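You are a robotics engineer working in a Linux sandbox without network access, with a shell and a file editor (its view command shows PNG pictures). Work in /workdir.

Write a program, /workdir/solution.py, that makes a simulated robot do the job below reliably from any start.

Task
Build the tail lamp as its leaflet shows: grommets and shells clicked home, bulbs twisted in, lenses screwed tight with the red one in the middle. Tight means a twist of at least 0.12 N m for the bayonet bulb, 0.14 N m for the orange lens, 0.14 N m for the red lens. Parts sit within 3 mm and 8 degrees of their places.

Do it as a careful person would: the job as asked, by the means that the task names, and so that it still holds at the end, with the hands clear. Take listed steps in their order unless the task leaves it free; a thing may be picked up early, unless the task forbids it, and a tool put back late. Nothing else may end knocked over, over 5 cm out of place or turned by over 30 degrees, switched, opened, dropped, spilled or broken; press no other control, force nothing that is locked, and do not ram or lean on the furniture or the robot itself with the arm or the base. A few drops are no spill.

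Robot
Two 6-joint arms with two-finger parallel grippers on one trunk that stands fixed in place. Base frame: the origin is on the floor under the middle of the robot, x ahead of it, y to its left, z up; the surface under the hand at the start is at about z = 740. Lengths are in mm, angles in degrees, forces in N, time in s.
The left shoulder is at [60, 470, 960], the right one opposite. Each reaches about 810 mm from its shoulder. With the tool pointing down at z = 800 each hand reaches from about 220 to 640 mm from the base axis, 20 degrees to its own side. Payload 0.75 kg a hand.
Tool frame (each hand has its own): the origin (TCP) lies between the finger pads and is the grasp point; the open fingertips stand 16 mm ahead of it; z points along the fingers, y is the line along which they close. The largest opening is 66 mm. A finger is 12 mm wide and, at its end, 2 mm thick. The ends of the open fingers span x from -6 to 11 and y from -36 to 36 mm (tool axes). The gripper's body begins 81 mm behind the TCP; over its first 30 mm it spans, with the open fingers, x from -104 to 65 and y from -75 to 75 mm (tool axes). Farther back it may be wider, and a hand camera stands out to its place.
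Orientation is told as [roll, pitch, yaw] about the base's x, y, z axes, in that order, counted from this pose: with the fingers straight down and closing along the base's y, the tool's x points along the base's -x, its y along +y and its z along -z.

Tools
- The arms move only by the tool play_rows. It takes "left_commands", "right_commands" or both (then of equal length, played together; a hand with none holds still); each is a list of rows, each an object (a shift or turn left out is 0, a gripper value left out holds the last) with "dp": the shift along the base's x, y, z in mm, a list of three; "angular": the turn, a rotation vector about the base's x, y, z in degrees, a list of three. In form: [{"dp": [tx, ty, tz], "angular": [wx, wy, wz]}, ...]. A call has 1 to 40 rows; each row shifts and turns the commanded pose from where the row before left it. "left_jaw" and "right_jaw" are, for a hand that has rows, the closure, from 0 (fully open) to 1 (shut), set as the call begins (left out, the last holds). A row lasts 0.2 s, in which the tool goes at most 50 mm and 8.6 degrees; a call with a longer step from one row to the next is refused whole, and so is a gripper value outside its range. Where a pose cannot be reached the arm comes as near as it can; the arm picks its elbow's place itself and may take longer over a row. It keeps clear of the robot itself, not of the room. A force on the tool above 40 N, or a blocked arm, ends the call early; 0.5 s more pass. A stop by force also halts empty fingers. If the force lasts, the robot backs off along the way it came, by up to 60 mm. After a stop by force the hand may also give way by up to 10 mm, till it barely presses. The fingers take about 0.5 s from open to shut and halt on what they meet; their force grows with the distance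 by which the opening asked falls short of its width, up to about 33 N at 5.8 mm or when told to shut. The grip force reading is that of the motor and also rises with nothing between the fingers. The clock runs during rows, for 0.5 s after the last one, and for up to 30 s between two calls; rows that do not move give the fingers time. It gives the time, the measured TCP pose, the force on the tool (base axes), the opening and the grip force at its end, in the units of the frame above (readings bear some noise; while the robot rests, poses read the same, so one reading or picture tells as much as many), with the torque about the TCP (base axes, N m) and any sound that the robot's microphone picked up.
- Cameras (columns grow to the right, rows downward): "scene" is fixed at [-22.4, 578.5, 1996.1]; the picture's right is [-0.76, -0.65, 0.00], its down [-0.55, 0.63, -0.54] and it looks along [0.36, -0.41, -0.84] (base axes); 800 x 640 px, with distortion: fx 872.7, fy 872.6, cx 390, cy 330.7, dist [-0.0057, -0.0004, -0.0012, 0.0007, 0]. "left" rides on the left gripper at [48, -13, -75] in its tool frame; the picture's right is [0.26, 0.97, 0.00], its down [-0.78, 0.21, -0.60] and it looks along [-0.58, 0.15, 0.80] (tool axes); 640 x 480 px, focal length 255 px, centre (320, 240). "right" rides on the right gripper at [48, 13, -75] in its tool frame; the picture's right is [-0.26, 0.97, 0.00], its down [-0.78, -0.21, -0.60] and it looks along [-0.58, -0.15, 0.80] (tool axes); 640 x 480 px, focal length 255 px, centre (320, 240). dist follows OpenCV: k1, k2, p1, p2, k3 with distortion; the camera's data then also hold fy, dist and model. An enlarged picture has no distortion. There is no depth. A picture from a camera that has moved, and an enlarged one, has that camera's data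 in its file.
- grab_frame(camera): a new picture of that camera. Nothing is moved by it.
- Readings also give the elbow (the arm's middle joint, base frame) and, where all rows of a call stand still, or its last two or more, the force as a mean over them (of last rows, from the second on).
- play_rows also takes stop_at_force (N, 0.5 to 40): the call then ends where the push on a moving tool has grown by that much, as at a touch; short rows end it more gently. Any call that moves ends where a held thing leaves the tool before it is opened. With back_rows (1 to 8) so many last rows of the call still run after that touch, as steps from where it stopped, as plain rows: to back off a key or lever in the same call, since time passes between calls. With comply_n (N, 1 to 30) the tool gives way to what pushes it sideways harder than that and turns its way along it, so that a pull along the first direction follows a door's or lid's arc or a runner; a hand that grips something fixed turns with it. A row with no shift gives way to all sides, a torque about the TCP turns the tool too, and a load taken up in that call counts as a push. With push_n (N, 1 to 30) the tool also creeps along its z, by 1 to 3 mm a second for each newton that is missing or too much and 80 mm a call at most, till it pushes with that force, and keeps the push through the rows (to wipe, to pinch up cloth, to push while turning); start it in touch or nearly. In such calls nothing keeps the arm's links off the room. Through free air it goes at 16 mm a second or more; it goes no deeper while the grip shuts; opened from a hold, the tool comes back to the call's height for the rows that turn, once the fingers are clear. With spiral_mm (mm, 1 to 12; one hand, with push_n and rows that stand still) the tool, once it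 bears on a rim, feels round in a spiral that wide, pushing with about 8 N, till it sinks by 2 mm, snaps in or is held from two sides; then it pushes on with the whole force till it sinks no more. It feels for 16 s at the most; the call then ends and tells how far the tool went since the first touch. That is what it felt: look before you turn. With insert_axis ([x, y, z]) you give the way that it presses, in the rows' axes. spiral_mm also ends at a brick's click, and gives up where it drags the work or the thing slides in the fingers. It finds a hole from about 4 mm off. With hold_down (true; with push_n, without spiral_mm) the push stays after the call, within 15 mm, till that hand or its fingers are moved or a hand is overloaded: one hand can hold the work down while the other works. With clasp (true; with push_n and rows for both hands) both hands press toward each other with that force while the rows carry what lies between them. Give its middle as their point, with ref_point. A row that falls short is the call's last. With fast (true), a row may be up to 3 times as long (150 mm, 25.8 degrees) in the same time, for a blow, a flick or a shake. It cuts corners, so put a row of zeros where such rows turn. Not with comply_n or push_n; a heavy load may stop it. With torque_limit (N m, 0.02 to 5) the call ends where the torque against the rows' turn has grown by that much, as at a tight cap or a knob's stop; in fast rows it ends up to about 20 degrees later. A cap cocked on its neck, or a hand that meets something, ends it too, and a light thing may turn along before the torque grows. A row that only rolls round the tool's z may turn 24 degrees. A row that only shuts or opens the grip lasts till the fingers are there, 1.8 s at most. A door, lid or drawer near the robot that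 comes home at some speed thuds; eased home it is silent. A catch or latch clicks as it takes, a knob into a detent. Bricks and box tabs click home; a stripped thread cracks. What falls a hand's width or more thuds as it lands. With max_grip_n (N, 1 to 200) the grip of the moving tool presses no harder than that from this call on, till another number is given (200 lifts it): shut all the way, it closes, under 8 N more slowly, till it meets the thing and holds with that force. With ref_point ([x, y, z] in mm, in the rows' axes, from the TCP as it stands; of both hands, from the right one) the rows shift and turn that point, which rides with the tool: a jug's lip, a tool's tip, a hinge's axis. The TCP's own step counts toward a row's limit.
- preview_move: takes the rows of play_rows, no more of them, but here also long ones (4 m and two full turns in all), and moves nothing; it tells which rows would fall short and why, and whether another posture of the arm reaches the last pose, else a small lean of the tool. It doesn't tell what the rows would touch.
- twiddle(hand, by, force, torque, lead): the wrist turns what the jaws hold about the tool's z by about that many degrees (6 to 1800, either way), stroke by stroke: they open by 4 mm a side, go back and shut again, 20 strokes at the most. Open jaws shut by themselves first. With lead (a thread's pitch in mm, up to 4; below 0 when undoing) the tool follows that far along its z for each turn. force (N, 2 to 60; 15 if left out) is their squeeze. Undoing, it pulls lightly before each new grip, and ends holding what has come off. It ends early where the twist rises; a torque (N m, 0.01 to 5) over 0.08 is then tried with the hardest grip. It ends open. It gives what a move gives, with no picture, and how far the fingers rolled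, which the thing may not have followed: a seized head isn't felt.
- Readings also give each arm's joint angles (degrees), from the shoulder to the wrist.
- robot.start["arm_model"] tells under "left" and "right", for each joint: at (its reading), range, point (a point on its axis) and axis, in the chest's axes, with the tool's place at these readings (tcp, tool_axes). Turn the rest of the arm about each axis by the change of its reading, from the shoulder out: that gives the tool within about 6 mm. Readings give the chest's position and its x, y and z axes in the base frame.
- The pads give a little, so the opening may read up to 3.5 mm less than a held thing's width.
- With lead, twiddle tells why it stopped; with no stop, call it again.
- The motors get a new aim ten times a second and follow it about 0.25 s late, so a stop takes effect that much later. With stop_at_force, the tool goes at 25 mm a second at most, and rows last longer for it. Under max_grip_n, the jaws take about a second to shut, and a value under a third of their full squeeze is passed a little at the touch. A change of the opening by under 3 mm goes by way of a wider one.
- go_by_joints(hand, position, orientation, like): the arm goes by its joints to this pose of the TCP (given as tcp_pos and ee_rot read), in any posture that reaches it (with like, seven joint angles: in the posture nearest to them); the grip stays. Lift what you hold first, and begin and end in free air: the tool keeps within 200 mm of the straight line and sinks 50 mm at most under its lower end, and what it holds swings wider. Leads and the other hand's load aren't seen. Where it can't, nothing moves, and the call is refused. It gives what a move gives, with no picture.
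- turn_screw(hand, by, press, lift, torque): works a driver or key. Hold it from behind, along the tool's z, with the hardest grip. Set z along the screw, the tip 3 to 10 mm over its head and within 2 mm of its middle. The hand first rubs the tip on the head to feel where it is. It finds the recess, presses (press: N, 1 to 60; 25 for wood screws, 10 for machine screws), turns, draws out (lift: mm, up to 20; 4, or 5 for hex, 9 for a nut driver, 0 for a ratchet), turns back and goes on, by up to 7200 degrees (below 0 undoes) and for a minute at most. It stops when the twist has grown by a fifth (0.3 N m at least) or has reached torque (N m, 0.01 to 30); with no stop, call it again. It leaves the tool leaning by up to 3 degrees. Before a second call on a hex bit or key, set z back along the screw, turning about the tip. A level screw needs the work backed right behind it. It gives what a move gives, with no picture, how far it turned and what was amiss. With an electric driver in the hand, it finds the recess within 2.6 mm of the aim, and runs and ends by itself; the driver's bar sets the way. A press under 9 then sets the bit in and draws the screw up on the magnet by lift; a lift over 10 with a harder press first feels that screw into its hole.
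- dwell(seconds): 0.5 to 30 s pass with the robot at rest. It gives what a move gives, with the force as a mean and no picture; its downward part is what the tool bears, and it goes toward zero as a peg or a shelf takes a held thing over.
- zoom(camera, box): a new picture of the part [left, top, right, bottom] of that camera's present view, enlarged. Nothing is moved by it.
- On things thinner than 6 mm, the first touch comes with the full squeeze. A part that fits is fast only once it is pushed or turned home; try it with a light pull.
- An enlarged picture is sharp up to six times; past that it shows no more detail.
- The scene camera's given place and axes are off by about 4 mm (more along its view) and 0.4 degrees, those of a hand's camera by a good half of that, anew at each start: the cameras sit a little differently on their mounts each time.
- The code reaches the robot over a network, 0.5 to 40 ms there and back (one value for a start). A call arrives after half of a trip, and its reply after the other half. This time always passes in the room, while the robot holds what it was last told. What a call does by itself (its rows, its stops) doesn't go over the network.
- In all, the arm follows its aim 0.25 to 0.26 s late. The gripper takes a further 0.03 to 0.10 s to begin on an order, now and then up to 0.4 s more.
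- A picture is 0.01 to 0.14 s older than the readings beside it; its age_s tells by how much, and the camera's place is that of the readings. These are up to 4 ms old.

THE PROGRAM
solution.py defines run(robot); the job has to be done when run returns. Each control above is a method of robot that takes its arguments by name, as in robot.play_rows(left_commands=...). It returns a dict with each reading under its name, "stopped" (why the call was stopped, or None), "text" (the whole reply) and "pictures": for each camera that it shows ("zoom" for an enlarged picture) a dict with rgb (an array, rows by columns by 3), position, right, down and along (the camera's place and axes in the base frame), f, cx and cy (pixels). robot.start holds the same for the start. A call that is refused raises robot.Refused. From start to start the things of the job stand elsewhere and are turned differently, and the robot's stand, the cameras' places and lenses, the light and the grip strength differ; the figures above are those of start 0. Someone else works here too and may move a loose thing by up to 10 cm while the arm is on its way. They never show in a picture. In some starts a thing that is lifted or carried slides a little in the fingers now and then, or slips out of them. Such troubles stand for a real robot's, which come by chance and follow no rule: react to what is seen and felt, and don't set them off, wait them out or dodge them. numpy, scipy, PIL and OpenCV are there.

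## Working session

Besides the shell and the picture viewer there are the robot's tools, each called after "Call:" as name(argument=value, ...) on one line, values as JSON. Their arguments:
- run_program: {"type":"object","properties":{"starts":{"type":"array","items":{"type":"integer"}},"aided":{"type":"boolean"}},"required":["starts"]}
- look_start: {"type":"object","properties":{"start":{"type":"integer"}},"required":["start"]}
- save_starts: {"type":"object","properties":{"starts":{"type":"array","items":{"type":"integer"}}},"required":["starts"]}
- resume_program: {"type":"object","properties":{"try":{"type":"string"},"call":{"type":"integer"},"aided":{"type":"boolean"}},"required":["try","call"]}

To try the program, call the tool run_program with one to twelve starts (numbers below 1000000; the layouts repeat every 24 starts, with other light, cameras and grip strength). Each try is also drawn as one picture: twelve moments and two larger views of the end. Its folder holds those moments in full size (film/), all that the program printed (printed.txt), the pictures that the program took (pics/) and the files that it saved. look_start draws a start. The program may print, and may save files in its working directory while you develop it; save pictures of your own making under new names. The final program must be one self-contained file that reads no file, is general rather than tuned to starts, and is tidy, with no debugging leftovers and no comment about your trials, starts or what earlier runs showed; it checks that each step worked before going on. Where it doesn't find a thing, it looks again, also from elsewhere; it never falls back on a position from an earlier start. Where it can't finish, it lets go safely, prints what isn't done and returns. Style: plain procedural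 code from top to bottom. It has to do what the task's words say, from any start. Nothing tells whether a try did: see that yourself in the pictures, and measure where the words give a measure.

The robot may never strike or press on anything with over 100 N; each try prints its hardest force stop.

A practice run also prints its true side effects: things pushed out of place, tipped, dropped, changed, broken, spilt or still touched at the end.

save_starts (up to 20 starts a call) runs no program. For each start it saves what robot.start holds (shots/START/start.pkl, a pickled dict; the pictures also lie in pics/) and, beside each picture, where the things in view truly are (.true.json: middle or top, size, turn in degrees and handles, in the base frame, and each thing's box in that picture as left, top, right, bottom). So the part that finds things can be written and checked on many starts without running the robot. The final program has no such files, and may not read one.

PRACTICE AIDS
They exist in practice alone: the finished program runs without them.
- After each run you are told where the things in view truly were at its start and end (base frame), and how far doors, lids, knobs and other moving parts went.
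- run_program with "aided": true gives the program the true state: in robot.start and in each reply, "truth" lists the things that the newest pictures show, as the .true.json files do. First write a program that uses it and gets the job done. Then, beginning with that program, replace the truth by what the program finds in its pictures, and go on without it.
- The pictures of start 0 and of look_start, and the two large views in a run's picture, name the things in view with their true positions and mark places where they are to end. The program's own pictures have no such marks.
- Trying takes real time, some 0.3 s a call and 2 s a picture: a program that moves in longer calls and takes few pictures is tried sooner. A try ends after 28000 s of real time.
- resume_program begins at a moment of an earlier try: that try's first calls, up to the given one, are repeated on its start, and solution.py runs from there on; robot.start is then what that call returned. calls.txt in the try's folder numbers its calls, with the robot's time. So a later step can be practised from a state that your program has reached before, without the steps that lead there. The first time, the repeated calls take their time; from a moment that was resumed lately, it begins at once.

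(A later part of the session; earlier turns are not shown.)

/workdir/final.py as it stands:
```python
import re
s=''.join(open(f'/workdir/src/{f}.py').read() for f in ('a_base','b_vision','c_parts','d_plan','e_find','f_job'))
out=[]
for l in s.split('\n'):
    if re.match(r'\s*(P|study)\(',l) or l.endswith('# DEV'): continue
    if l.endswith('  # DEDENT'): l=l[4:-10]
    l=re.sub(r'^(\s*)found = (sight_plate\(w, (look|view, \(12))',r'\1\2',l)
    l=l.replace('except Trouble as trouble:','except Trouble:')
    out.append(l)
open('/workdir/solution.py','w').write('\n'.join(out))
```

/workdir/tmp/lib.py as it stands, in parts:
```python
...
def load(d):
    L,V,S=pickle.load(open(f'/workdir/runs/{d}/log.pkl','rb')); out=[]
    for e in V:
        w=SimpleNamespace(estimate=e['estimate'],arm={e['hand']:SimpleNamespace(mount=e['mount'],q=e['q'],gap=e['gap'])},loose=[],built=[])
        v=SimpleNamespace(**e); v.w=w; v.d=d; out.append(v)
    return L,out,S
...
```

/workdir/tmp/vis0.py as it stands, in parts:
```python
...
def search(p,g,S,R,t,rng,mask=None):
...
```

```bash
cd /workdir; for s in 26 28 31 33; do echo "== $s"; grep "TROUBLE\|LOST\|stray\|GIVEN\|Error\|pop\|locate.* [1-9][0-9] \(TRUE.*\)\?$" runs/039_start$s/notes.txt | sed "s/('[a-z ]*', \[49[456].0, \(25\|-57\|107\).0, [0-9.]*\], [0-9], [-0-9.]*),* *//g" | cut -c1-170; done
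```

```text
== 26
[208 296s] TROUBLE dropped on purpose at [417.3 283.3 826. ]
[216 304s] stray? spring [556.  271.1 748.4] 144 90 score 0.39 merit 1.01
[217 304s] stray? spring [699.1 113.3 748.4] 256 90 score 0.36 merit 1.08
[308 430s] TROUBLE dropped on purpose at [458.  288.5 826. ]
[309 430s] LOST rivet disc [459.6 288.4 829.6] [('brown rivet disc', [456.0, 287.0, 751.0], 0, -70.0), ]
[320 442s] stray? rivet disc [458.  291.4 747.6] 0 0 score 0.81 merit 1.83
[427 571s] TROUBLE dropped on purpose at [518.2 223.1 826. ]
[428 571s] LOST shell [519.1 222.6 848.4] [('holder shell', [637.0, -12.0, 756.0], 95, -56.0)]
[437 579s] stray? shell [639.3 -10.7 755.4] 196 91 score 0.42 merit 0.97
[450 658s] stray? shell [555.4  41.2 756.9] 180 90 score 0.39 merit 0.60
[455 684s] stray? shell [754.8 -22.7 755.8] 240 90 score 0.38 merit 0.57
[456 684s] stray? shell [639.1 -10.  755.3] 196 91 score 0.37 merit 1.05
[457 684s] stray? shell [703.4 -24.4 754.5] 331 92 score 0.37 merit 0.58
[470 758s] stray? shell [819.3 348.6 755.3] 259 89 score 0.41 merit 0.81
[488 858s] stray? shell [638.   -9.1 758. ] 199 95 score 0.49 merit 1.47
[488 858s] TROUBLE no shell can be reached
[488 858s] GIVEN UP shell
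[538 945s] TROUBLE dropped on purpose at [ 564.6 -311.6  826. ]
[623 1043s] TROUBLE dropped on purpose at [ 429.3 -201.   846. ]
[721 1168s] TROUBLE dropped on purpose at [ 615.9 -170.6  856. ]
[722 1168s] LOST orange lens [ 613.3 -171.2  893.8] [('orange lens', [611.0, -175.0, 774.0], 0, -111.0), ('bayonet bulb', [466.0, -195.0, 749.0], 85, -79.0), ('holder she
== 28
[214 289s] TROUBLE dropped on purpose at [454.3 259.4 826. ]
[215 289s] LOST spring [457.  257.  834.9] [('coil spring', [454.0, 259.0, 755.0], 0, -50.0), ('coil spring', [495.0, 24.0, 777.0], 0, 22.0)]
[224 298s] stray? spring [555.6 167.9 748.5] 82 84 score 0.39 merit 1.00
[225 298s] stray? spring [466.  194.2 748.6] 260 92 score 0.38 merit 0.79
[226 298s] stray? spring [553.4 181.7 749. ] 257 90 score 0.38 merit 0.80
[327 427s] TROUBLE dropped on purpose at [506.9 244.8 826. ]
[328 427s] LOST rivet disc [509.  243.1 832.3] [('brown rivet disc', [507.0, 246.0, 751.0], 0, -98.0), ]
[450 571s] TROUBLE dropped on purpose at [545.  223.4 826. ]
[451 571s] LOST shell [546.1 224.6 849.1] [('holder shell', [544.0, 226.0, 767.0], 0, -98.0), ]
[575 714s] TROUBLE dropped on purpose at [ 512.3 -174.1  826. ]
[576 714s] LOST reflector [ 511.9 -174.9  835.9] [('chrome reflector', [510.0, -174.0, 747.0], 0, -83.0), ]
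[684 841s] TROUBLE dropped on purpose at [ 462.3 -134.4  845.9]
[694 860s] stray? bulb [ 458.3 -150.4  749.8] 272 88 score 0.53 merit 1.15
[699 885s] stray? bulb [ 456.5 -150.6  750.1] 276 85 score 0.41 merit 0.99
[702 898s] stray? bulb [ 457.2 -150.2  747.6] 278 84 score 0.41 merit 1.37
[704 914s] locate bulb right tilt -36.85270455671164 -36.85270455671164 [ 453.2 -132.3  744.9] [-1.2 -0.3 -0.8] merit 1.53 279 84 TRUE [457.0, -147.0, 749.0] tilt 85
[710 925s] locate bulb right tilt -30.8169721754322 -30.8169721754322 [ 458.3 -130.9  745.1] [ 4.9  1.9 -2.4] merit 1.46 276 84 TRUE [461.0, -145.0, 749.0] tilt 85
[716 936s] locate bulb right tilt -36.84330072447145 -36.84330072447145 [ 464.4 -128.4  745.1] [ 6.   2.8 -2.4] merit 1.43 273 84 TRUE [466.0, -144.0, 749.0] tilt 85
[722 948s] locate bulb right tilt -33.92276145683647 -33.92276145683647 [ 470.6 -127.1  744.4] [ 6.3  1.3 -0.7] merit 1.41 272 84 TRUE [473.0, -142.0, 749.0] tilt 85
[728 959s] locate bulb right tilt -30.888349892415917 -30.888349892415917 [ 478.1 -125.   744.5] [7.4 2.2 0.2] merit 1.19 271 84 TRUE [479.0, -140.0, 749.0] tilt 85
[734 970s] locate bulb right tilt -30.986485628307676 -30.986485628307676 [ 484.3 -122.7  744.5] [ 6.3  2.2 -0.1] merit 1.17 271 84 TRUE [486.0, -138.0, 749.0] tilt 85
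[740 982s] locate bulb right tilt -31.105642154473756 -31.105642154473756 [ 486.3 -121.9  744.5] [ 2.   0.8 -0. ] merit 1.12 274 84 TRUE [489.0, -137.0, 749.0] tilt 85
[744 990s] TROUBLE no bulb could be picked up
[763 1025s] locate bulb right tilt -31.00017765933967 -31.00017765933967 [ 486.9 -122.   744.8] [ 0.6 -0.   0.4] merit 1.14 274 84 TRUE [489.0, -137.0, 749.0] tilt 85
[769 1037s] locate bulb right tilt -31.258524336218557 -31.258524336218557 [ 487.2 -121.9  744.8] [ 0.4  0.1 -0. ] merit 1.13 274 84 TRUE [490.0, -137.0, 749.0] tilt 85
[775 1048s] locate bulb right tilt -31.319602454352193 -31.319602454352193 [ 487.5 -122.1  745.1] [ 0.3 -0.2  0.2] merit 1.11 274 84 TRUE [490.0, -137.0, 749.0] tilt 85
[781 1059s] locate bulb right tilt -31.18631098934901 -31.18631098934901 [ 487.7 -122.2  745. ] [ 0.2 -0.1 -0. ] merit 1.13 274 84 TRUE [490.0, -137.0, 749.0] tilt 85
[787 1071s] locate bulb right tilt -31.310128423288845 -31.310128423288845 [ 487.8 -122.   744.9] [ 0.   0.2 -0.1] merit 1.13 274 84 TRUE [490.0, -136.0, 749.0] tilt 85
[793 1082s] locate bulb right tilt -31.164244938067 -31.164244938067 [ 488.2 -121.9  745.1] [0.4 0.2 0.2] merit 1.13 275 84 TRUE [491.0, -136.0, 749.0] tilt 85
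[797 1090s] TROUBLE no bulb could be picked up
[797 1090s] GIVEN UP bulb
[875 1189s] TROUBLE dropped on purpose at [ 590.3 -241.5  855.9]
[876 1189s] LOST orange lens [ 591.7 -241.1  893.1] [('bayonet bulb', [491.0, -136.0, 749.0], 85, 2.0), ]
[893 1226s] stray? orange lens [ 602.  -460.8  767.5] 93 90 score 0.52 merit 1.95
[895 1236s] locate orange lens right tilt -39.90040795610237 -39.90040795610237 [ 602.7 -493.9  767.8] [-0.9  0.9  0.4] merit 1.85 93 91 TRUE [495.0, 107.0, 804.0] tilt 0
== 31
[195 280s] TROUBLE dropped on purpose at [459.2 319.5 826. ]
[196 280s] LOST spring [459.3 317.7 832.5] [('coil spring', [455.0, 318.0, 755.0], 0, -84.0), ]
[306 421s] TROUBLE dropped on purpose at [499.2 289.3 826. ]
[307 421s] LOST rivet disc [501.9 289.5 828.9] [('brown rivet disc', [513.0, 288.0, 751.0], 0, -89.0), ]
[316 430s] stray? rivet disc [518.5 292.2 748.2] 0 0 score 0.70 merit 1.67
[420 554s] TROUBLE dropped on purpose at [528.8 237.6 826. ]
[421 554s] LOST shell [529.8 237.7 846.8] [('holder shell', [694.0, 151.0, 755.0], 90, 158.0), ]
[430 562s] stray? shell [699.6 154.8 755.7] 68 90 score 0.45 merit 1.40
[430 562s] TROUBLE no shell can be reached
[430 562s] GIVEN UP shell
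[478 644s] TROUBLE dropped on purpose at [ 537.2 -245.8  826. ]
[546 730s] TROUBLE dropped on purpose at [ 392.4 -173.5  846. ]
[643 848s] TROUBLE dropped on purpose at [ 627.3 -313.1  856. ]
[644 848s] LOST orange lens [ 626.8 -315.4  900.9] [('holder shell', [694.0, 151.0, 755.0], 90, 158.0), ('bayonet bulb', [394.0, -165.0, 749.0], 85, 13.0), ]
== 33
[201 281s] TROUBLE dropped on purpose at [466.8 197.8 826. ]
[307 409s] TROUBLE dropped on purpose at [484.8 293.1 826. ]
[308 409s] LOST rivet disc [485.6 293.9 828.6] [('brown rivet disc', [479.0, 294.0, 757.0], 29, -78.0), ]
[317 418s] stray? rivet disc [511.4 233.3 742.6] 0 0 score 0.40 merit 0.45
[320 422s] stray? rivet disc [487.8 299.5 743.2] 0 0 score 0.59 merit 0.89
[321 422s] stray? rivet disc [516.9 232.7 743.2] 0 0 score 0.38 merit 0.40
[440 565s] TROUBLE dropped on purpose at [529.  168.4 826. ]
[441 565s] LOST shell [529.4 167.6 845.1] [('holder shell', [640.0, 150.0, 756.0], 90, -77.0)]
[450 573s] stray? shell [643.7 150.8 756.6] 193 90 score 0.42 merit 1.31
[452 594s] locate shell left tilt 40.28077335181868 40.28077335181868 [663.5 157.3 757.2] [0.8 2.1 0.5] merit 1.56 193 90 TRUE [640.0, 150.0, 756.0] tilt 90
[575 754s] TROUBLE dropped on purpose at [ 542.3 -133.9  826. ]
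[576 754s] LOST reflector [ 542.2 -133.7  834.5] [('chrome reflector', [575.0, -164.0, 747.0], 180, -155.0), ]
[585 762s] stray? reflector [ 580.8 -163.   745.2] 0 0 score 0.67 merit 0.98
[614 797s] TROUBLE the reflector is not in its place
[615 797s] LOST reflector [501.2 -54.8 826.7] [('chrome reflector', [495.0, -57.0, 795.0], 179, -142.0), ]
[702 991s] TROUBLE no reflector was found
[702 991s] GIVEN UP reflector
[785 1098s] TROUBLE dropped on purpose at [ 480.3 -154.3  846. ]
[786 1098s] LOST bulb [ 482.  -153.9  874.9] [('chrome reflector', [495.0, -57.0, 795.0], 179, -142.0), ('bayonet bulb', [469.0, -118.0, 775.0], 85, -94.0)]
[858 1410s] stray? bulb [791.5 251.7 749.7] 45 88 score 0.36 merit 0.75
[867 1455s] stray? bulb [768.6 304.6 749.1] -1 84 score 0.39 merit 0.45
[875 1492s] TROUBLE no bulb was found
[875 1492s] GIVEN UP bulb
[890 1522s] TROUBLE stopped in row 9 (right hand): the held thing left the tool; the commanded pose is now the measured one
[891 1522s] LOST orange lens [ 686.6 -196.8  887.3] [('chrome reflector', [495.0, -57.0, 795.0], 179, -142.0), ('orange lens', [708.0, -207.0, 768.0], 90, -12.0), ('bayon
[970 1645s] stray? orange lens [ 714.1 -205.7  767.9] 78 90 score 0.59 merit 1.65
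[970 1645s] TROUBLE no orange lens can be reached
[970 1645s] GIVEN UP orange lens
```

```bash
cd /workdir; grep -l "left the tool\|slipped" runs/*/notes.txt runs/*/printed.txt 2>/dev/null | while read f; do echo "== $f"; grep -B3 -m1 "left the tool\|slipped" $f | cut -c1-170; done; python3 - <<'EOF'
import re,glob,numpy as np
for f in sorted(glob.glob('/workdir/runs/0[23]*/notes.txt')):
    out=[]
    for l in open(f):
        m=re.search(r'held (.*) near \[(.*?)\] \S+ (\S+) far \[(.*?)\] \S+ (\S+)',l)
        if m and float(m[5])>float(m[3])+0.15 and float(m[5])>0.8:
            v=np.array(m[4].split(),float)
            if abs(v[2])>3 or abs(v[3])>8: out.append('%s %.0f/%.0f/%.0f°'%(m[1].split()[-1],v[0],v[2],v[3]))
    if out: print(f.split('/')[-2],out)
EOF
```

```text
== runs/024_start2/notes.txt
[225 298s] locate spring left tilt 2 [424.7 328.8 746.5] [-0.1 -0.4 -1.5] merit 1.47 TRUE [422.0, 327.0, 755.0] tilt 0
[229 303s] at part True [-0.4 -0.4  0.7] 2.1
[230 305s] shut 16.5 [-1.8 -0.  -0.4] 0.6
[232 309s] STOPPED stopped in row 9 (left hand): the held thing left the tool; the commanded pose is now the measured one
== runs/025_start1/notes.txt
[698 869s]  shut [-1.  -0.  -5.9] 17.6 11.1
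[699 870s]   turn 10.0 [-4.4  0.7  7. ] -19.2 -0.03
[700 871s]   turn 20.0 [-5.9  0.5 11.6] -9.3 -0.06
[701 872s] STOPPED stopped in row 2 (left hand): the held thing left the tool; the commanded pose is now the measured one
== runs/033_start49/notes.txt
[716 919s] locate orange lens right tilt 44 44 [ 730.8 -190.3  741.2] [-0.9 -1.   1.2] merit 1.88 TRUE [732.0, -186.0, 774.0] tilt 0
[721 925s] at part 740.0 [-0.6 -0.  -0. ] 1.1
[722 926s] shut 55.9 [1.1 0.1 1.2] 0.3
[724 931s] STOPPED stopped in row 9 (right hand): the held thing left the tool; the commanded pose is now the measured one
== runs/039_start33/notes.txt
[881 1509s] locate orange lens right tilt 44 44 [ 705.9 -255.3  741. ] [ 1.2 -2.   1. ] merit 1.92 0 0 TRUE [699.0, -255.0, 774.0] tilt 0
[887 1516s] at part 740.0 [0.6 0.4 0.5] 1.0
[888 1518s] shut 56.0 [ 0.4 -0.5  0.4] -0.5
[890 1522s] STOPPED stopped in row 9 (right hand): the held thing left the tool; the commanded pose is now the measured one
== runs/024_start2/printed.txt
<run_path>.Trouble: stopped in row 9 (left hand): the held thing left the tool; the commanded pose is now the measured one
027_start27 ['lens -1/-5/1°']
027_start28 ['reflector 0/-6/2°']
027_start30 ['disc -0/-4/-3°', 'lens -3/4/-1°']
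027_start31 ['grommet 2/4/-0°', 'lens -1/-6/2°']
027_start33 ['lens 2/-4/-5°']
027_start43 ['bulb 0/6/0°']
030_start25 ['grommet 3/4/-0°']
030_start34 ['lens -6/2/-11°']
030_start36 ['bulb 1/-2/-9°']
030_start38 ['bulb 1/-0/-10°']
030_start40 ['bulb 1/-0/-8°']
030_start41 ['grommet 3/4/0°', 'bulb -0/0/-10°']
030_start42 ['reflector 2/-6/2°']
030_start44 ['bulb 0/-1/-12°', 'lens 1/4/0°']
033_start48 ['bulb 3/4/-0°']
033_start49 ['bulb 0/0/-11°']
033_start50 ['bulb 1/-0/-13°', 'bulb -0/1/-9°']
033_start51 ['bulb 0/4/-1°']
033_start53 ['bulb 0/-0/-8°', 'lens 1/-6/2°']
033_start54 ['reflector 1/-0/-10°', 'lens -1/5/-0°']
038_start26 ['bulb -0/-0/-8°']
038_start27 ['disc 4/-5/21°']
038_start28 ['reflector 0/-6/3°']
039_start28 ['disc 3/-7/-1°']
039_start33 ['disc -1/0/-19°']
```

```bash
cd /workdir; grep -A12 "^\[704 " runs/039_start28/notes.txt | grep -v carried | cut -c1-150; grep -A16 "^\[895 " runs/039_start28/notes.txt | grep -v carried | cut -c1-150;  grep -A9 "^\[452 " runs/039_start33/notes.txt | grep -v carried | cut -c1-150; grep "^\[70[5-9] \|^70[4-9] " runs/039_start28/calls.txt; python3 - <<'EOF'
import pickle
L,V,S=pickle.load(open('/workdir/runs/039_start28/log.pkl','rb'))
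for n,name,kw,r in L:
    if 703<=n<=709 and 'right_tcp_pos' in r: print(n,name,kw,r['right_tcp_pos'],r['right_contact_force'],r['right_finger_gap'])
EOF
```

```text
[704 914s] locate bulb right tilt -36.85270455671164 -36.85270455671164 [ 453.2 -132.3  744.9] [-1.2 -0.3 -0.8] merit 1.53 279 84 TRUE [457.0, -147.0,
[707 920s] at part 747.5 [ 5.9 -1.1 14.3] 12.0
[710 925s] locate bulb right tilt -30.8169721754322 -30.8169721754322 [ 458.3 -130.9  745.1] [ 4.9  1.9 -2.4] merit 1.46 276 84 TRUE [461.0, -145.0, 7
[713 931s] at part 747.5 [ 5.5  0.3 14. ] 11.6
[716 936s] locate bulb right tilt -36.84330072447145 -36.84330072447145 [ 464.4 -128.4  745.1] [ 6.   2.8 -2.4] merit 1.43 273 84 TRUE [466.0, -144.0,
[719 943s] at part 745.091285210857 [ 6.2  0.1 15.3] 10.7
[722 948s] locate bulb right tilt -33.92276145683647 -33.92276145683647 [ 470.6 -127.1  744.4] [ 6.3  1.3 -0.7] merit 1.41 272 84 TRUE [473.0, -142.0,
[725 954s] at part 744.3961367349181 [ 7.1  0.6 15.9] 12.2
[728 959s] locate bulb right tilt -30.888349892415917 -30.888349892415917 [ 478.1 -125.   744.5] [7.4 2.2 0.2] merit 1.19 271 84 TRUE [479.0, -140.0, 
[895 1236s] locate orange lens right tilt -39.90040795610237 -39.90040795610237 [ 602.7 -493.9  767.8] [-0.9  0.9  0.4] merit 1.85 93 91 TRUE [495.0, 
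[900 1243s] at part 768.0 [-0.7 -0.2 -1.5] 1.8
[901 1245s] shut 55.4 [ 0.7 -0.3 -1.3] 1.0
[904 1253s] plate 1.00 tilt 50.68826307094018 q [ 31.   37.8  84.6  67.1  41.1 -97.7]
[905 1253s] held orange lens near [-0.2 -0.2 -0.9  0.1 -0.7] 0.001 1.50 far [ 0.3 -0.2 -1.1  0.6 -0.6] 0.003 1.51
[918 1264s] held orange lens near [-0.  -0.1  0.   0.1 -0.3] 0.001 1.57 far [-0.1 -0.   0.1  0.  -0.1] 0.000 1.55
[918 1264s]   sink [-0.   0.2  5.1] 1.2 55.4
[919 1265s]   sink [0.4 0.2 2.8] 1.6 55.4
[920 1266s]   sink [0.5 0.3 1.7] 2.9 55.4
[921 1266s]   sink [-0.1 -0.4 -0.6] 1.8 55.3
[924 1270s] seated? orange lens [-0.1  0.3  0.8] merit 1.79 False TRUE [495.0, 107.0, 804.0] tilt 0
[924 1270s] ==== STEP 28 tighten orange lens -82.0
[924 1270s] ==== STEP 29 tighten red lens 0.0
[924 1270s] ==== STEP 30 tighten orange lens 82.0
[924 1270s] ALL DONE
[452 594s] locate shell left tilt 40.28077335181868 40.28077335181868 [663.5 157.3 757.2] [0.8 2.1 0.5] merit 1.56 193 90 TRUE [640.0, 150.0, 756.0] t
[458 600s] at part 755.5 [ 0.2  0.6 -0.5] 2.3
[459 602s] shut 29.7 [0.7 1.  0.8] 0.3
[462 612s] held shell near [ 0.2  0.1 -0.8  0.2 -0.7] 0.001 1.40 far [ 0.2  0.1 -0.8  0.2 -0.7] 0.001 1.42
[467 618s]   sink [ 1.1 -1.4  6.9] 1.0 29.7
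[468 618s]   sink [ 1.  -1.4  6.7] 0.7 29.7
[469 619s]   sink [ 0.2 -0.2  2.4] 1.4 29.7
[470 620s]   sink [-0.2  0.2  0.3] 0.7 29.7
704 913.9 s zoom
705 914.0 s grab_frame
706 918.5 s play_rows
707 920.2 s play_rows
708 922.2 s play_rows
709 925.1 s play_rows
703 play_rows {'right_commands': 27, 'right_jaw': 0.0} [470.3, -210.5, 818.9] [0.3, -0.2, 1.6] 65.8
706 play_rows {'right_commands': 13, 'right_jaw': 0.5303030303030303} [466.9, -169.3, 772.0] [-4.5, -4.6, 10.3] 31.3
707 play_rows {'right_commands': 6} [467.4, -168.8, 771.8] [-0.2, -2.3, 12.0] 31.4
708 play_rows {'right_commands': 7} [467.9, -169.2, 789.7] [0.5, 0.2, -2.4] 31.6
709 play_rows {'right_commands': 10, 'right_jaw': 0.0} [467.3, -201.2, 819.1] [1.5, 0.7, 1.6] 66.0
```

```bash
cd /workdir; rm -rf src_039; cp -r src src_039; python3 final.py; python3 -c "import solution"; wc solution.py; python3 -m pyflakes solution.py 2>&1 | head; awk 'length>120' solution.py | wc -l; awk 'length>130' solution.py | cut -c1-150; grep -n "found\b.*= sight_plate\|P(\|REC\|truth\|RESUME\|DEV" solution.py; sed -n '/^def persist/,$p' solution.py
```

```text
 1583  9908 74588 solution.py
python3.13: No module named pyflakes
16
    spans, strokes, stride, pitch, torque = ((110, 100), 3, 10, 0, 0.2) if kind is BULB else ((150, 120, 100, 80), 12, 15, 2, 0.235)
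def persist(w, step, kind, y):
    """Does a step, and tries it afresh after a mishap."""
    for attempt in range(4):
        try:
            if attempt:
                free_hand(w)
                mend(w, y)
            step(w, kind, y)
            return mend(w, y)
        except Trouble:
            if attempt == 3:
                raise


def prepare(w):
    """Calibrates both arms on the plate and finds the parts."""
    for hand in HANDS:
        take_aim(w, hand)
    for hand in HANDS[::-1]:
        call_on(w, hand)
        calibrate(w, hand)
    for hand, centre in (("left", (440, 290)), ("right", (500, -240))):
        survey(w, hand, KINDS[hand], np.array(centre))
    w.holders = [thing(PEDESTAL, part.place) for part in w.loose if part.place[2] > TABLE]


def withdraw(w):
    """Puts down what is still held and takes the hand away."""
    for move in (free_hand, free_hand, lambda w: park(w, w.working)):
        try:
            if w.arm[w.working].held or move is not free_hand:
                move(w)
        except (Trouble, w.robot.Refused) as trouble:
            print("While withdrawing:", trouble)


def leaflet():
    """The steps in the leaflet's order: what to do, with which kind of part, and where on the plate."""
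    lenses = list(zip((ORANGE_LENS, RED_LENS, ORANGE_LENS), SOCKETS))
    return ([(step, GROMMET, y) for y in HOLES[::-1] for step in (put_in, click_home)]
            + [(put_in, kind, y) for kind in (SPRING, DISC) for y in SOCKETS[::-1]]
            + [(step, SHELL, y) for y in SOCKETS[::-1] for step in (put_in, click_home)]
            + [(put_in, kind, y) for kind in (REFLECTOR, BULB) for y in SOCKETS]
            + [(tighten, BULB, y) for y in SOCKETS]
            + [(put_in, kind, y) for kind, y in lenses]
            + [(tighten, kind, y) for kind, y in lenses[::-1]])


def run(robot):
    w, to_do = new_world(robot), leaflet()
    try:
        prepare(w)
        while to_do:
            persist(w, *to_do[0])
            to_do.pop(0)
        print("The tail lamp is built.")
    except (Trouble, robot.Refused) as trouble:
        print("Stopped:", trouble)
        for step, kind, y in to_do:
            side = "left" if y > 0 else "right" if y < 0 else "middle"
            print("Not done: %s the %s %s" % (step.__name__.replace("_", " "), side, kind.name))
    withdraw(w)
```

```bash
cd /workdir && ls && cat final.py && wc -l solution.py src/*.py && awk 'length>120{print FILENAME": "FNR": "length}' solution.py
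```

```text
build.sh
final.py
old
pics
runs
shots
solution.py
src
src_030
src_033
src_039
start0
tmp
import re
s=''.join(open(f'/workdir/src/{f}.py').read() for f in ('a_base','b_vision','c_parts','d_plan','e_find','f_job'))
out=[]
for l in s.split('\n'):
    if re.match(r'\s*(P|study)\(',l) or l.endswith('# DEV'): continue
    if l.endswith('  # DEDENT'): l=l[4:-10]
    l=re.sub(r'^(\s*)found = (sight_plate\(w, (look|view, \(12))',r'\1\2',l)
    l=l.replace('except Trouble as trouble:','except Trouble:')
    out.append(l)
open('/workdir/solution.py','w').write('\n'.join(out))
  1583 solution.py
   342 src/a_base.py
   314 src/b_vision.py
   129 src/c_parts.py
   105 src/d_plan.py
    57 src/dev.py
   270 src/e_find.py
   447 src/f_job.py
    15 src/x1.py
    28 src/x2.py
    67 src/x3.py
    21 src/x4.py
    25 src/x5.py
    36 src/x6.py
    29 src/x7.py
    29 src/xd.py
     7 src/xr.py
    11 src/xu.py
  3515 total
solution.py: 173: 123
solution.py: 214: 121
solution.py: 535: 121
solution.py: 547: 122
solution.py: 828: 130
solution.py: 838: 122
solution.py: 856: 124
solution.py: 864: 127
solution.py: 944: 121
solution.py: 1063: 125
solution.py: 1080: 121
solution.py: 1111: 122
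solution.py: 1129: 122
solution.py: 1149: 126
solution.py: 1452: 121
solution.py: 1478: 132
```

```bash
cd /workdir && sed -n 1,420p solution.py
```

```text
"""Builds the three-lamp tail light: grommets, springs, discs, shells, reflectors, bulbs, lenses.

Lengths are in mm and angles in degrees. The arms' readings are off by a few degrees, so the hand
cameras first calibrate each arm against the base plate; every pose below is then a true one.
"""
import re
from types import SimpleNamespace

import cv2
import numpy as np
from scipy.ndimage import map_coordinates
from scipy.spatial.transform import Rotation

HANDS = ("left", "right")
SIDE = {"left": -1.0, "right": 1.0}
UP = np.array([0.0, 0.0, 1.0])
DOWNWARD = np.diag([-1.0, 1.0, -1.0])
UPPER_ARM, FOREARM, HAND = np.array([59.55, 0.0, 300.0]), 300.0, 199.74
PAD = np.array([3.65, 0.0, 12.0])  # where the fingertips pinch, in tool axes
END = np.array([3.65, 0.0, 15.7])  # where they end
OPENING = 66.0
TABLE, PLATE_TOP = 740.0, 766.0

# Each joint rests off its aim by SAG, give or take PLAY, and yields by 1 / STIFFNESS degrees per N m.
SAG = np.array([0, 1.23, 0.43, 0, 0.08, 0])
PLAY = np.array([0.13, 0.84, 0.35, 0.15, 0.17, 0.14])
STIFFNESS = np.array([5.0, 5.5, 5.0, 3.0, 3.0, 3.0])

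# The estimate holds, per arm, six joint offsets, the shoulder's shift, the camera's shift and turn and
# the shoulder's droop; then the plate's place and yaw.
ARM = {"left": slice(0, 16), "right": slice(16, 32)}
PLATE = slice(32, 36)
ARM_SPREAD = [0.4, 0.4, 0.3, 1.5, 2.5, 2.5, 4, 4, 2, 1.8, 1.8, 1.8, 0.2, 0.2, 0.2, 0.2]
ARM_DRIFT = [0.01, 0.02, 0.02, 0.04, 0.04, 0.04, 0.2, 0.2, 0.2, 0, 0, 0, 0, 0, 0, 0]


class Trouble(Exception):
    """A step that could not be done."""


# ---------------------------------------------------------------- geometry

def rz(angle):
    c, s = np.cos(np.radians(angle)), np.sin(np.radians(angle))
    return np.array([[c, -s, 0], [s, c, 0], [0, 0, 1.0]])


def ry(angle):
    c, s = np.cos(np.radians(angle)), np.sin(np.radians(angle))
    return np.array([[c, 0, s], [0, 1.0, 0], [-s, 0, c]])


def turned(vector):
    return cv2.Rodrigues(np.radians(np.asarray(vector, float)))[0]


def turn_of(matrix):
    return Rotation.from_matrix(matrix).as_rotvec(degrees=True)


def around(angle):
    return (angle + 180) % 360 - 180


def apart(a, b):
    """The level distance between two points."""
    return np.linalg.norm(a[:2] - b[:2])


def attitude(heading, tilt):
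    """Tool axes with the fingers leaning towards the heading and closing level across it."""
    return rz(heading) @ ry(-tilt) @ DOWNWARD


def shoulder(hand):
    return np.array([60.0, -470.0 * SIDE[hand], 960.0])


def bearing(hand, point):
    d = point[:2] - shoulder(hand)[:2]
    return np.degrees(np.arctan2(d[1], d[0]))


def forward(hand, q):
    s = SIDE[hand]
    upper = rz(s * q[0]) @ ry(q[1])
    fore = upper @ ry(q[2])
    axes = fore @ rz(s * q[3]) @ ry(q[4]) @ rz(s * q[5])
    return shoulder(hand) + upper @ UPPER_ARM + fore[:, 2] * FOREARM + axes[:, 2] * HAND, axes


def inverse(hand, tcp, axes):
    s = SIDE[hand]
    wrist = tcp - axes[:, 2] * HAND - shoulder(hand)
    length = np.linalg.norm(UPPER_ARM)
    crank = np.arctan2(UPPER_ARM[0], UPPER_ARM[2])
    bend = np.arccos(np.clip((wrist @ wrist - length ** 2 - FOREARM ** 2) / (2 * length * FOREARM), -1, 1))
    lean = np.arctan2(np.hypot(wrist[0], wrist[1]), wrist[2]) - crank
    lean -= np.arctan2(FOREARM * np.sin(bend), length + FOREARM * np.cos(bend))
    q1, q2, q3 = np.degrees([np.arctan2(wrist[1], wrist[0]), lean, bend + crank])
    m = (rz(q1) @ ry(q2 + q3)).T @ axes
    q4, q5, q6 = np.degrees([np.arctan2(m[1, 2], m[0, 2]), np.arccos(np.clip(m[2, 2], -1, 1)),
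                             np.arctan2(m[2, 1], -m[2, 0])])
    return np.array([s * q1, q2, q3, s * q4, q5, s * q6])


def lever(q):
    """How much more than usual the arm's weight bears on the shoulder."""
    return np.sin(np.radians(q[1] + 11)) + np.sin(np.radians(q[1] + q[2])) - 1.7


def sag(q):
    return SAG + [0, 0.75 * lever(q), 0, 0, 0, 0]


def joint_error(estimate, hand, q):
    """By how much the joints truly stand off their readings q."""
    arm = estimate[ARM[hand]]
    error = arm[:6].copy()
    error[1] += arm[15] * lever(q)
    return error


def true_pose(estimate, hand, q):
    tcp, axes = forward(hand, q + joint_error(estimate, hand, q))
    return tcp + estimate[ARM[hand]][6:9], axes


def joints_for(w, hand, point, heading, tilt, tip=PAD):
    """The readings at which the tool's point tip truly is at point."""
    axes = attitude(heading, tilt)
    q = inverse(hand, point - axes @ tip - w.estimate[ARM[hand]][6:9], axes)
    return q - joint_error(w.estimate, hand, q)


def tip_place(w, hand, tip=PAD, q=None):
    tcp, axes = true_pose(w.estimate, hand, w.arm[hand].q if q is None else q)
    return tcp + axes @ tip


def jacobian(function, x, step=1e-3):
    here = function(x)
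    return np.array([(function(x + d) - here) / step for d in np.eye(len(x)) * step]).T


def on_plate(w, x, y, z):
    plate = w.estimate[PLATE]
    return plate[:3] + rz(plate[3]) @ [x, y, z]


# ---------------------------------------------------------------- moving

def read_pose(reply, hand):
    axes = Rotation.from_euler("xyz", reply[hand + "_ee_rot"], degrees=True).as_matrix() @ DOWNWARD
    return np.array(reply[hand + "_tcp_pos"], float), axes


def note(w, reply):
    """Takes over the readings and the sounds of a reply."""
    for hand in HANDS:
        arm = w.arm[hand]
        arm.pose = read_pose(reply, hand)
        arm.q = inverse(hand, *arm.pose)
        arm.gap = reply[hand + "_finger_gap"]
        arm.load = reply[hand + "_contact_force"][2]
        arm.twist = reply[hand + "_moment"][2]
    for sound in re.findall("snap|pop", str(reply.get("heard"))):
        w.snaps += sound == "snap"
        w.popped = max(w.popped + (1 if sound == "pop" else -1), 0)


def new_world(robot):
    w = SimpleNamespace(robot=robot, arm={}, working="left", loose=[], built=[], holders=[], clicked={}, snaps=0, popped=0)
    w.estimate = np.r_[np.zeros(32), 500.0, 0.0, PLATE_TOP, 0.0]
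    w.spread = np.diag(np.r_[ARM_SPREAD, ARM_SPREAD, 100, 100, 0.3, 10] ** 2)
    for hand in HANDS:
        tcp, axes = read_pose(robot.start, hand)
        camera = robot.start["pictures"][hand]
        w.arm[hand] = SimpleNamespace(aim=None, ahead=np.zeros(6), heading=0.0, tilt=0.0, held=None,
                                      f=camera["f"], centre=np.array([camera["cx"], camera["cy"]]),
                                      mount=(axes.T @ (camera["position"] - tcp), axes.T @ camera_axes(camera)))
    note(w, robot.start)
    return w


def aim_of(w, hand):
    return inverse(hand, *w.arm[hand].aim)


def take_aim(w, hand):
    """Sets the arm's aim outright to where it stands in free air; rows only tell changes of the aim."""
    arm = w.arm[hand]
    q = arm.q - sag(arm.q)
    arm.aim, arm.ahead = forward(hand, q), np.zeros(6)
    angles = Rotation.from_matrix(arm.aim[1] @ DOWNWARD).as_euler("xyz", degrees=True)
    try:
        note(w, w.robot.go_by_joints(hand=hand, position=arm.aim[0].tolist(), orientation=angles.tolist(),
                                     like=np.insert(q, 2, 0).tolist()))
    except w.robot.Refused:
        pass


def send(w, hand, aims, **options):
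    """Plays the rows that lead the aim through these joint angles."""
    arm = w.arm[hand]
    poses = [arm.aim]
    for q in aims:
        (place, axes), (goal, goal_axes) = poses[-1], forward(hand, q)
        turn = turn_of(goal_axes @ axes.T)
        count = 1 + int(max(np.linalg.norm(goal - place) / 48, np.linalg.norm(turn) / 8.3))
        poses += [(place + (goal - place) * k / count, turned(turn * k / count) @ axes) for k in range(1, count + 1)]
    for first in range(0, len(poses) - 1, 40):
        leg = poses[first:first + 41]
        rows = [{"dp": (b[0] - a[0]).tolist(), "angular": turn_of(b[1] @ a[1].T).tolist()} for a, b in zip(leg, leg[1:])]
        reply = w.robot.play_rows(**{hand + "_commands": rows}, **options)
        note(w, reply)
        arm.aim = leg[-1]
        if reply["stopped"]:
            axes = true_pose(w.estimate, hand, arm.q)[1]
            arm.aim = forward(hand, arm.q - sag(arm.q))
            arm.heading = bearing(hand, arm.pose[0]) + around(np.degrees(np.arctan2(-axes[0, 1], axes[1, 1]))
                                                              - bearing(hand, arm.pose[0]))
            arm.tilt = np.degrees(np.arctan2(-axes[2, 0], -axes[2, 2]))
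            raise Trouble(reply["stopped"])


def yielding(w, hand, force, tip=PAD):
    """By how much the joints' aims must lead for tip to bear down with this force."""
    slope = jacobian(lambda q: tip_place(w, hand, tip, q), w.arm[hand].q)
    return -force * np.degrees(slope[2]) / 1000 / STIFFNESS


def follow(w, hand, path, speed, lead=0, **options):
    """Leads the joints gently along a fine path, each aimed ahead by its play; speed is in mm a row."""
    arm = w.arm[hand]
    poses = [forward(hand, q) for q in path]
    cost = [max(np.linalg.norm(b[0] - a[0]) / speed, np.linalg.norm(turn_of(b[1] @ a[1].T)) / 5.5, abs(step).max() / 9)
            for a, b, step in zip(poses, poses[1:], np.diff(path, axis=0))]
    clock = np.r_[0, np.cumsum(np.array(cost) + 1e-6)]
    count = int(clock[-1]) + 5
    pace = np.minimum(np.minimum(np.arange(1, count + 1) / 3, np.arange(count, 0, -1) ** 1.5 / 8), 1)
    rows = np.array([np.interp(np.r_[0, np.cumsum(pace)] / pace.sum() * clock[-1], clock, q) for q in path.T]).T
    aims = []
    for q, step in zip(rows[1:], np.diff(rows, axis=0)):
        arm.ahead = np.where(abs(step) > 0.01, np.sign(step), arm.ahead)
        aims.append(q - sag(q) + arm.ahead * PLAY + lead)
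    send(w, hand, aims, **options)


def straight(w, hand, start, goal, tip):
    """The joint path that takes tip along a straight line between two (point, heading, tilt) poses."""
    poses = np.linspace(np.r_[tuple(start)], np.r_[tuple(goal)], 16)
    return np.array([joints_for(w, hand, pose[:3], *pose[3:], tip) for pose in poses])


def straight_from_here(w, hand, goal, tip):
    arm = w.arm[hand]
    path = straight(w, hand, (tip_place(w, hand, tip), arm.heading, arm.tilt), goal, tip)
    return path + np.outer(np.linspace(1, 0, len(path)), arm.q - path[0])


def within_reach(q):
    return q[0] < 66 and q[1] < 68.5 and 33 < q[2] < 160 and 14 < q[4] < 118 and abs(q[3]) < 125 and abs(q[5]) < 165


def reaching(w, hand, point, heading, tilt, tip):
    """The pose, with as much more tilt as the arm needs to get there."""
    while tilt < 65 and joints_for(w, hand, point, heading, tilt, tip)[2] < 32:
        tilt += 1
    return point, heading, tilt


def glide(w, hand, point, tip=PAD, speed=8, lean=None, **options):
    """Moves the tool's point tip slowly straight to point, changing to the heading and tilt in lean."""
    arm = w.arm[hand]
    goal = reaching(w, hand, point, *(lean or (arm.heading, arm.tilt)), tip)
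    follow(w, hand, straight_from_here(w, hand, goal, tip), speed, **options)
    arm.heading, arm.tilt = goal[1:]


def carry(w, hand, point, heading, tilt, tip=PAD, level=865, **options):
    """Moves tip up to the level, across by the joints, and down to point."""
    arm, here = w.arm[hand], tip_place(w, hand, tip)
    lifted = reaching(w, hand, np.r_[here[:2], max(here[2], level)], arm.heading, arm.tilt, tip)
    above = reaching(w, hand, np.r_[point[:2], max(point[2], level)], heading, tilt, tip)
    up, down = straight_from_here(w, hand, lifted, tip), straight(w, hand, above, (point, heading, tilt), tip)
    across = np.linspace(up[-1], down[0], 32)
    for q in across[1:-1]:
        place = tip_place(w, hand, tip, q)
        q[1] -= np.degrees(max(level - place[2], 0) / np.linalg.norm((place - shoulder(hand))[:2]))
    follow(w, hand, np.vstack([up, across, down]), 28, **options)
    arm.heading, arm.tilt = heading, tilt
    if np.linalg.norm(tip_place(w, hand, tip) - point) > 14:
        take_aim(w, hand)
        glide(w, hand, point, tip)


def nudge(w, hand, shift, tip=PAD):
    """Shifts tip a little with the shoulder and the wrist, which answer best to small steps."""
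    arm = w.arm[hand]
    slope = jacobian(lambda q: tip_place(w, hand, tip, q), arm.q)
    free = [1, 3, 4] if shift[2] else [3, 4]
    step = np.zeros(6)
    step[free] = np.linalg.solve(slope[:len(free), free], shift[:len(free)])
    ahead = np.where(abs(step) > 0.05, np.sign(step), arm.ahead)
    aim = aim_of(w, hand) + (ahead - arm.ahead) * PLAY * [0, 1, 0, 0.6, 0.6, 0]
    arm.ahead = ahead
    count = 1 + int(np.linalg.norm(shift) / 2)
    send(w, hand, aim + np.outer(np.arange(1, count + 1) / count, step))


def approach(w, hand, point, tip=PAD, within=0.6):
    """Lowers tip onto point in short steps, mending its side error on the way; ends if it bears on something."""
    arm = w.arm[hand]
    if tip_place(w, hand, tip)[2] > point[2] + 13:
        glide(w, hand, point + 8 * UP, tip)
    for step in range(14):
        error = point - tip_place(w, hand, tip)
        aside = np.linalg.norm(error[:2])
        if arm.load > 6 or aside > 15 or (aside < within * (1 + step / 12) and error[2] > -1.2):
            return
        down = max(0.6 * error[2], -3.5) if error[2] < -1.2 and aside < 2 - error[2] / 2 else 0
        nudge(w, hand, np.r_[0.8 * error[:2] * (aside > within / 2), down], tip)


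def push(w, hand, force, tip=PAD):
    """Bears down on what tip touches by so many newtons more, without a side load."""
    send(w, hand, aim_of(w, hand) + np.outer([1 / 3, 2 / 3, 1], yielding(w, hand, force, tip)))


def jaw(hand, gap):
    return {hand + "_jaw": float(np.clip(1 - gap / OPENING, 0, 1))}


def slacken(w, hand, rows=1, **options):
    """Aims the shoulder at where it stands, so that it neither presses nor creeps."""
    arm, aim = w.arm[hand], aim_of(w, hand)
    aim[1], arm.ahead[1] = (arm.q - sag(arm.q))[1], 0
    send(w, hand, [aim] * rows, **options)


# ---------------------------------------------------------------- seeing
# A model is a table of edge samples: place (3), direction (3), outward normal (3) and the sign of the
# change in brightness along that normal (0 where it may be either).

FINGER_HULLS = [[[8.4, -0.2, 15.7], [-1.1, -0.2, 15.7], [8.4, 2.2, 15.7], [-1.1, 2.2, 15.7],
                 [-28, 7, -58], [-28, 30, -58], [21, 28, -44], [21, 5, -44]],
                [[21, 5, -42], [21, 28, -42], [28, 5, -50], [28, 27, -50],
                 [20, 7, -72], [20, 30, -72], [-20, 7, -72], [-20, 30, -72]]]
SOCKETS = (82.0, 0.0, -82.0)
HOLES = (136.0, -136.0)


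def camera_axes(picture):
    u, _, v = np.linalg.svd(np.array([picture["right"], picture["down"], picture["along"]]).T)
    return u @ v


def mount_pose(w, estimate, hand):
    """The camera's true place and axes in the tool frame."""
    arm, (place, axes) = estimate[ARM[hand]], w.arm[hand].mount
    return place + arm[9:12], turned(arm[12:15]) @ axes


def camera_pose(w, estimate, view):
    tcp, tool = true_pose(estimate, view.hand, view.q)
    place, axes = mount_pose(w, estimate, view.hand)
    return tcp + tool @ place, tool @ axes


def seen_from(camera, place, axes):
    """The pose of a thing in the camera's frame."""
    return camera[1].T @ (place - camera[0]), camera[1].T @ axes


def pixels(view, points):
    return points[..., :2] / np.maximum(points[..., 2:], 1) * view.f + view.centre


def look(w, hand, box=None):
    """A picture of the hand's camera, or of a part of it, with the fingers masked."""
    if box is None:
        picture = w.robot.grab_frame(camera=hand)["pictures"][hand]
    else:
        picture = w.robot.zoom(camera=hand, box=box)["pictures"]["zoom"]
    arm = w.arm[hand]
    tool = camera_axes(picture) @ arm.mount[1].T
    view = SimpleNamespace(hand=hand, gap=arm.gap, rgb=picture["rgb"], f=picture["f"],
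                           centre=np.array([picture["cx"], picture["cy"]]) - 0.5,
                           q=inverse(hand, picture["position"] - tool @ arm.mount[0], tool))
    view.image = cv2.GaussianBlur(view.rgb.astype(np.float32), (0, 0), 0.7)
    view.mask = finger_mask(w, view)
    return view


def finger_mask(w, view):
    place, axes = mount_pose(w, w.estimate, view.hand)
    mask = np.zeros(view.rgb.shape[:2], np.uint8)
    for side in (-1, 1):
        for hull in FINGER_HULLS:
            corners = pixels(view, ((np.array(hull) + [0, view.gap / 2, 0]) * [1, side, 1] - place) @ axes)
            cv2.fillConvexPoly(mask, cv2.convexHull(corners.astype(np.int32)), 1)
    return cv2.dilate(mask, np.ones((11, 11))) > 0


def circle(centre, radius, sign, count=48):
    angle = (np.arange(count) + 0.5) * 2 * np.pi / count
    normal = np.c_[np.cos(angle), np.sin(angle), 0 * angle]
    return np.c_[centre + radius * normal, np.cross(UP, normal), normal, np.full(count, sign)]


def line(a, b, normal, sign, count):
    a, b = np.array(a, float), np.array(b, float)
    share = (np.arange(count)[:, None] + 0.5) / count
    return np.c_[a + share * (b - a), np.tile(np.r_[(b - a) / np.linalg.norm(b - a), normal, sign], (count, 1))]


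def flanks(centre, radius, low, high, sign, eye, count=6):
    """The two outlines of an upright cylinder."""
    d = eye[:2] - centre[:2]
```

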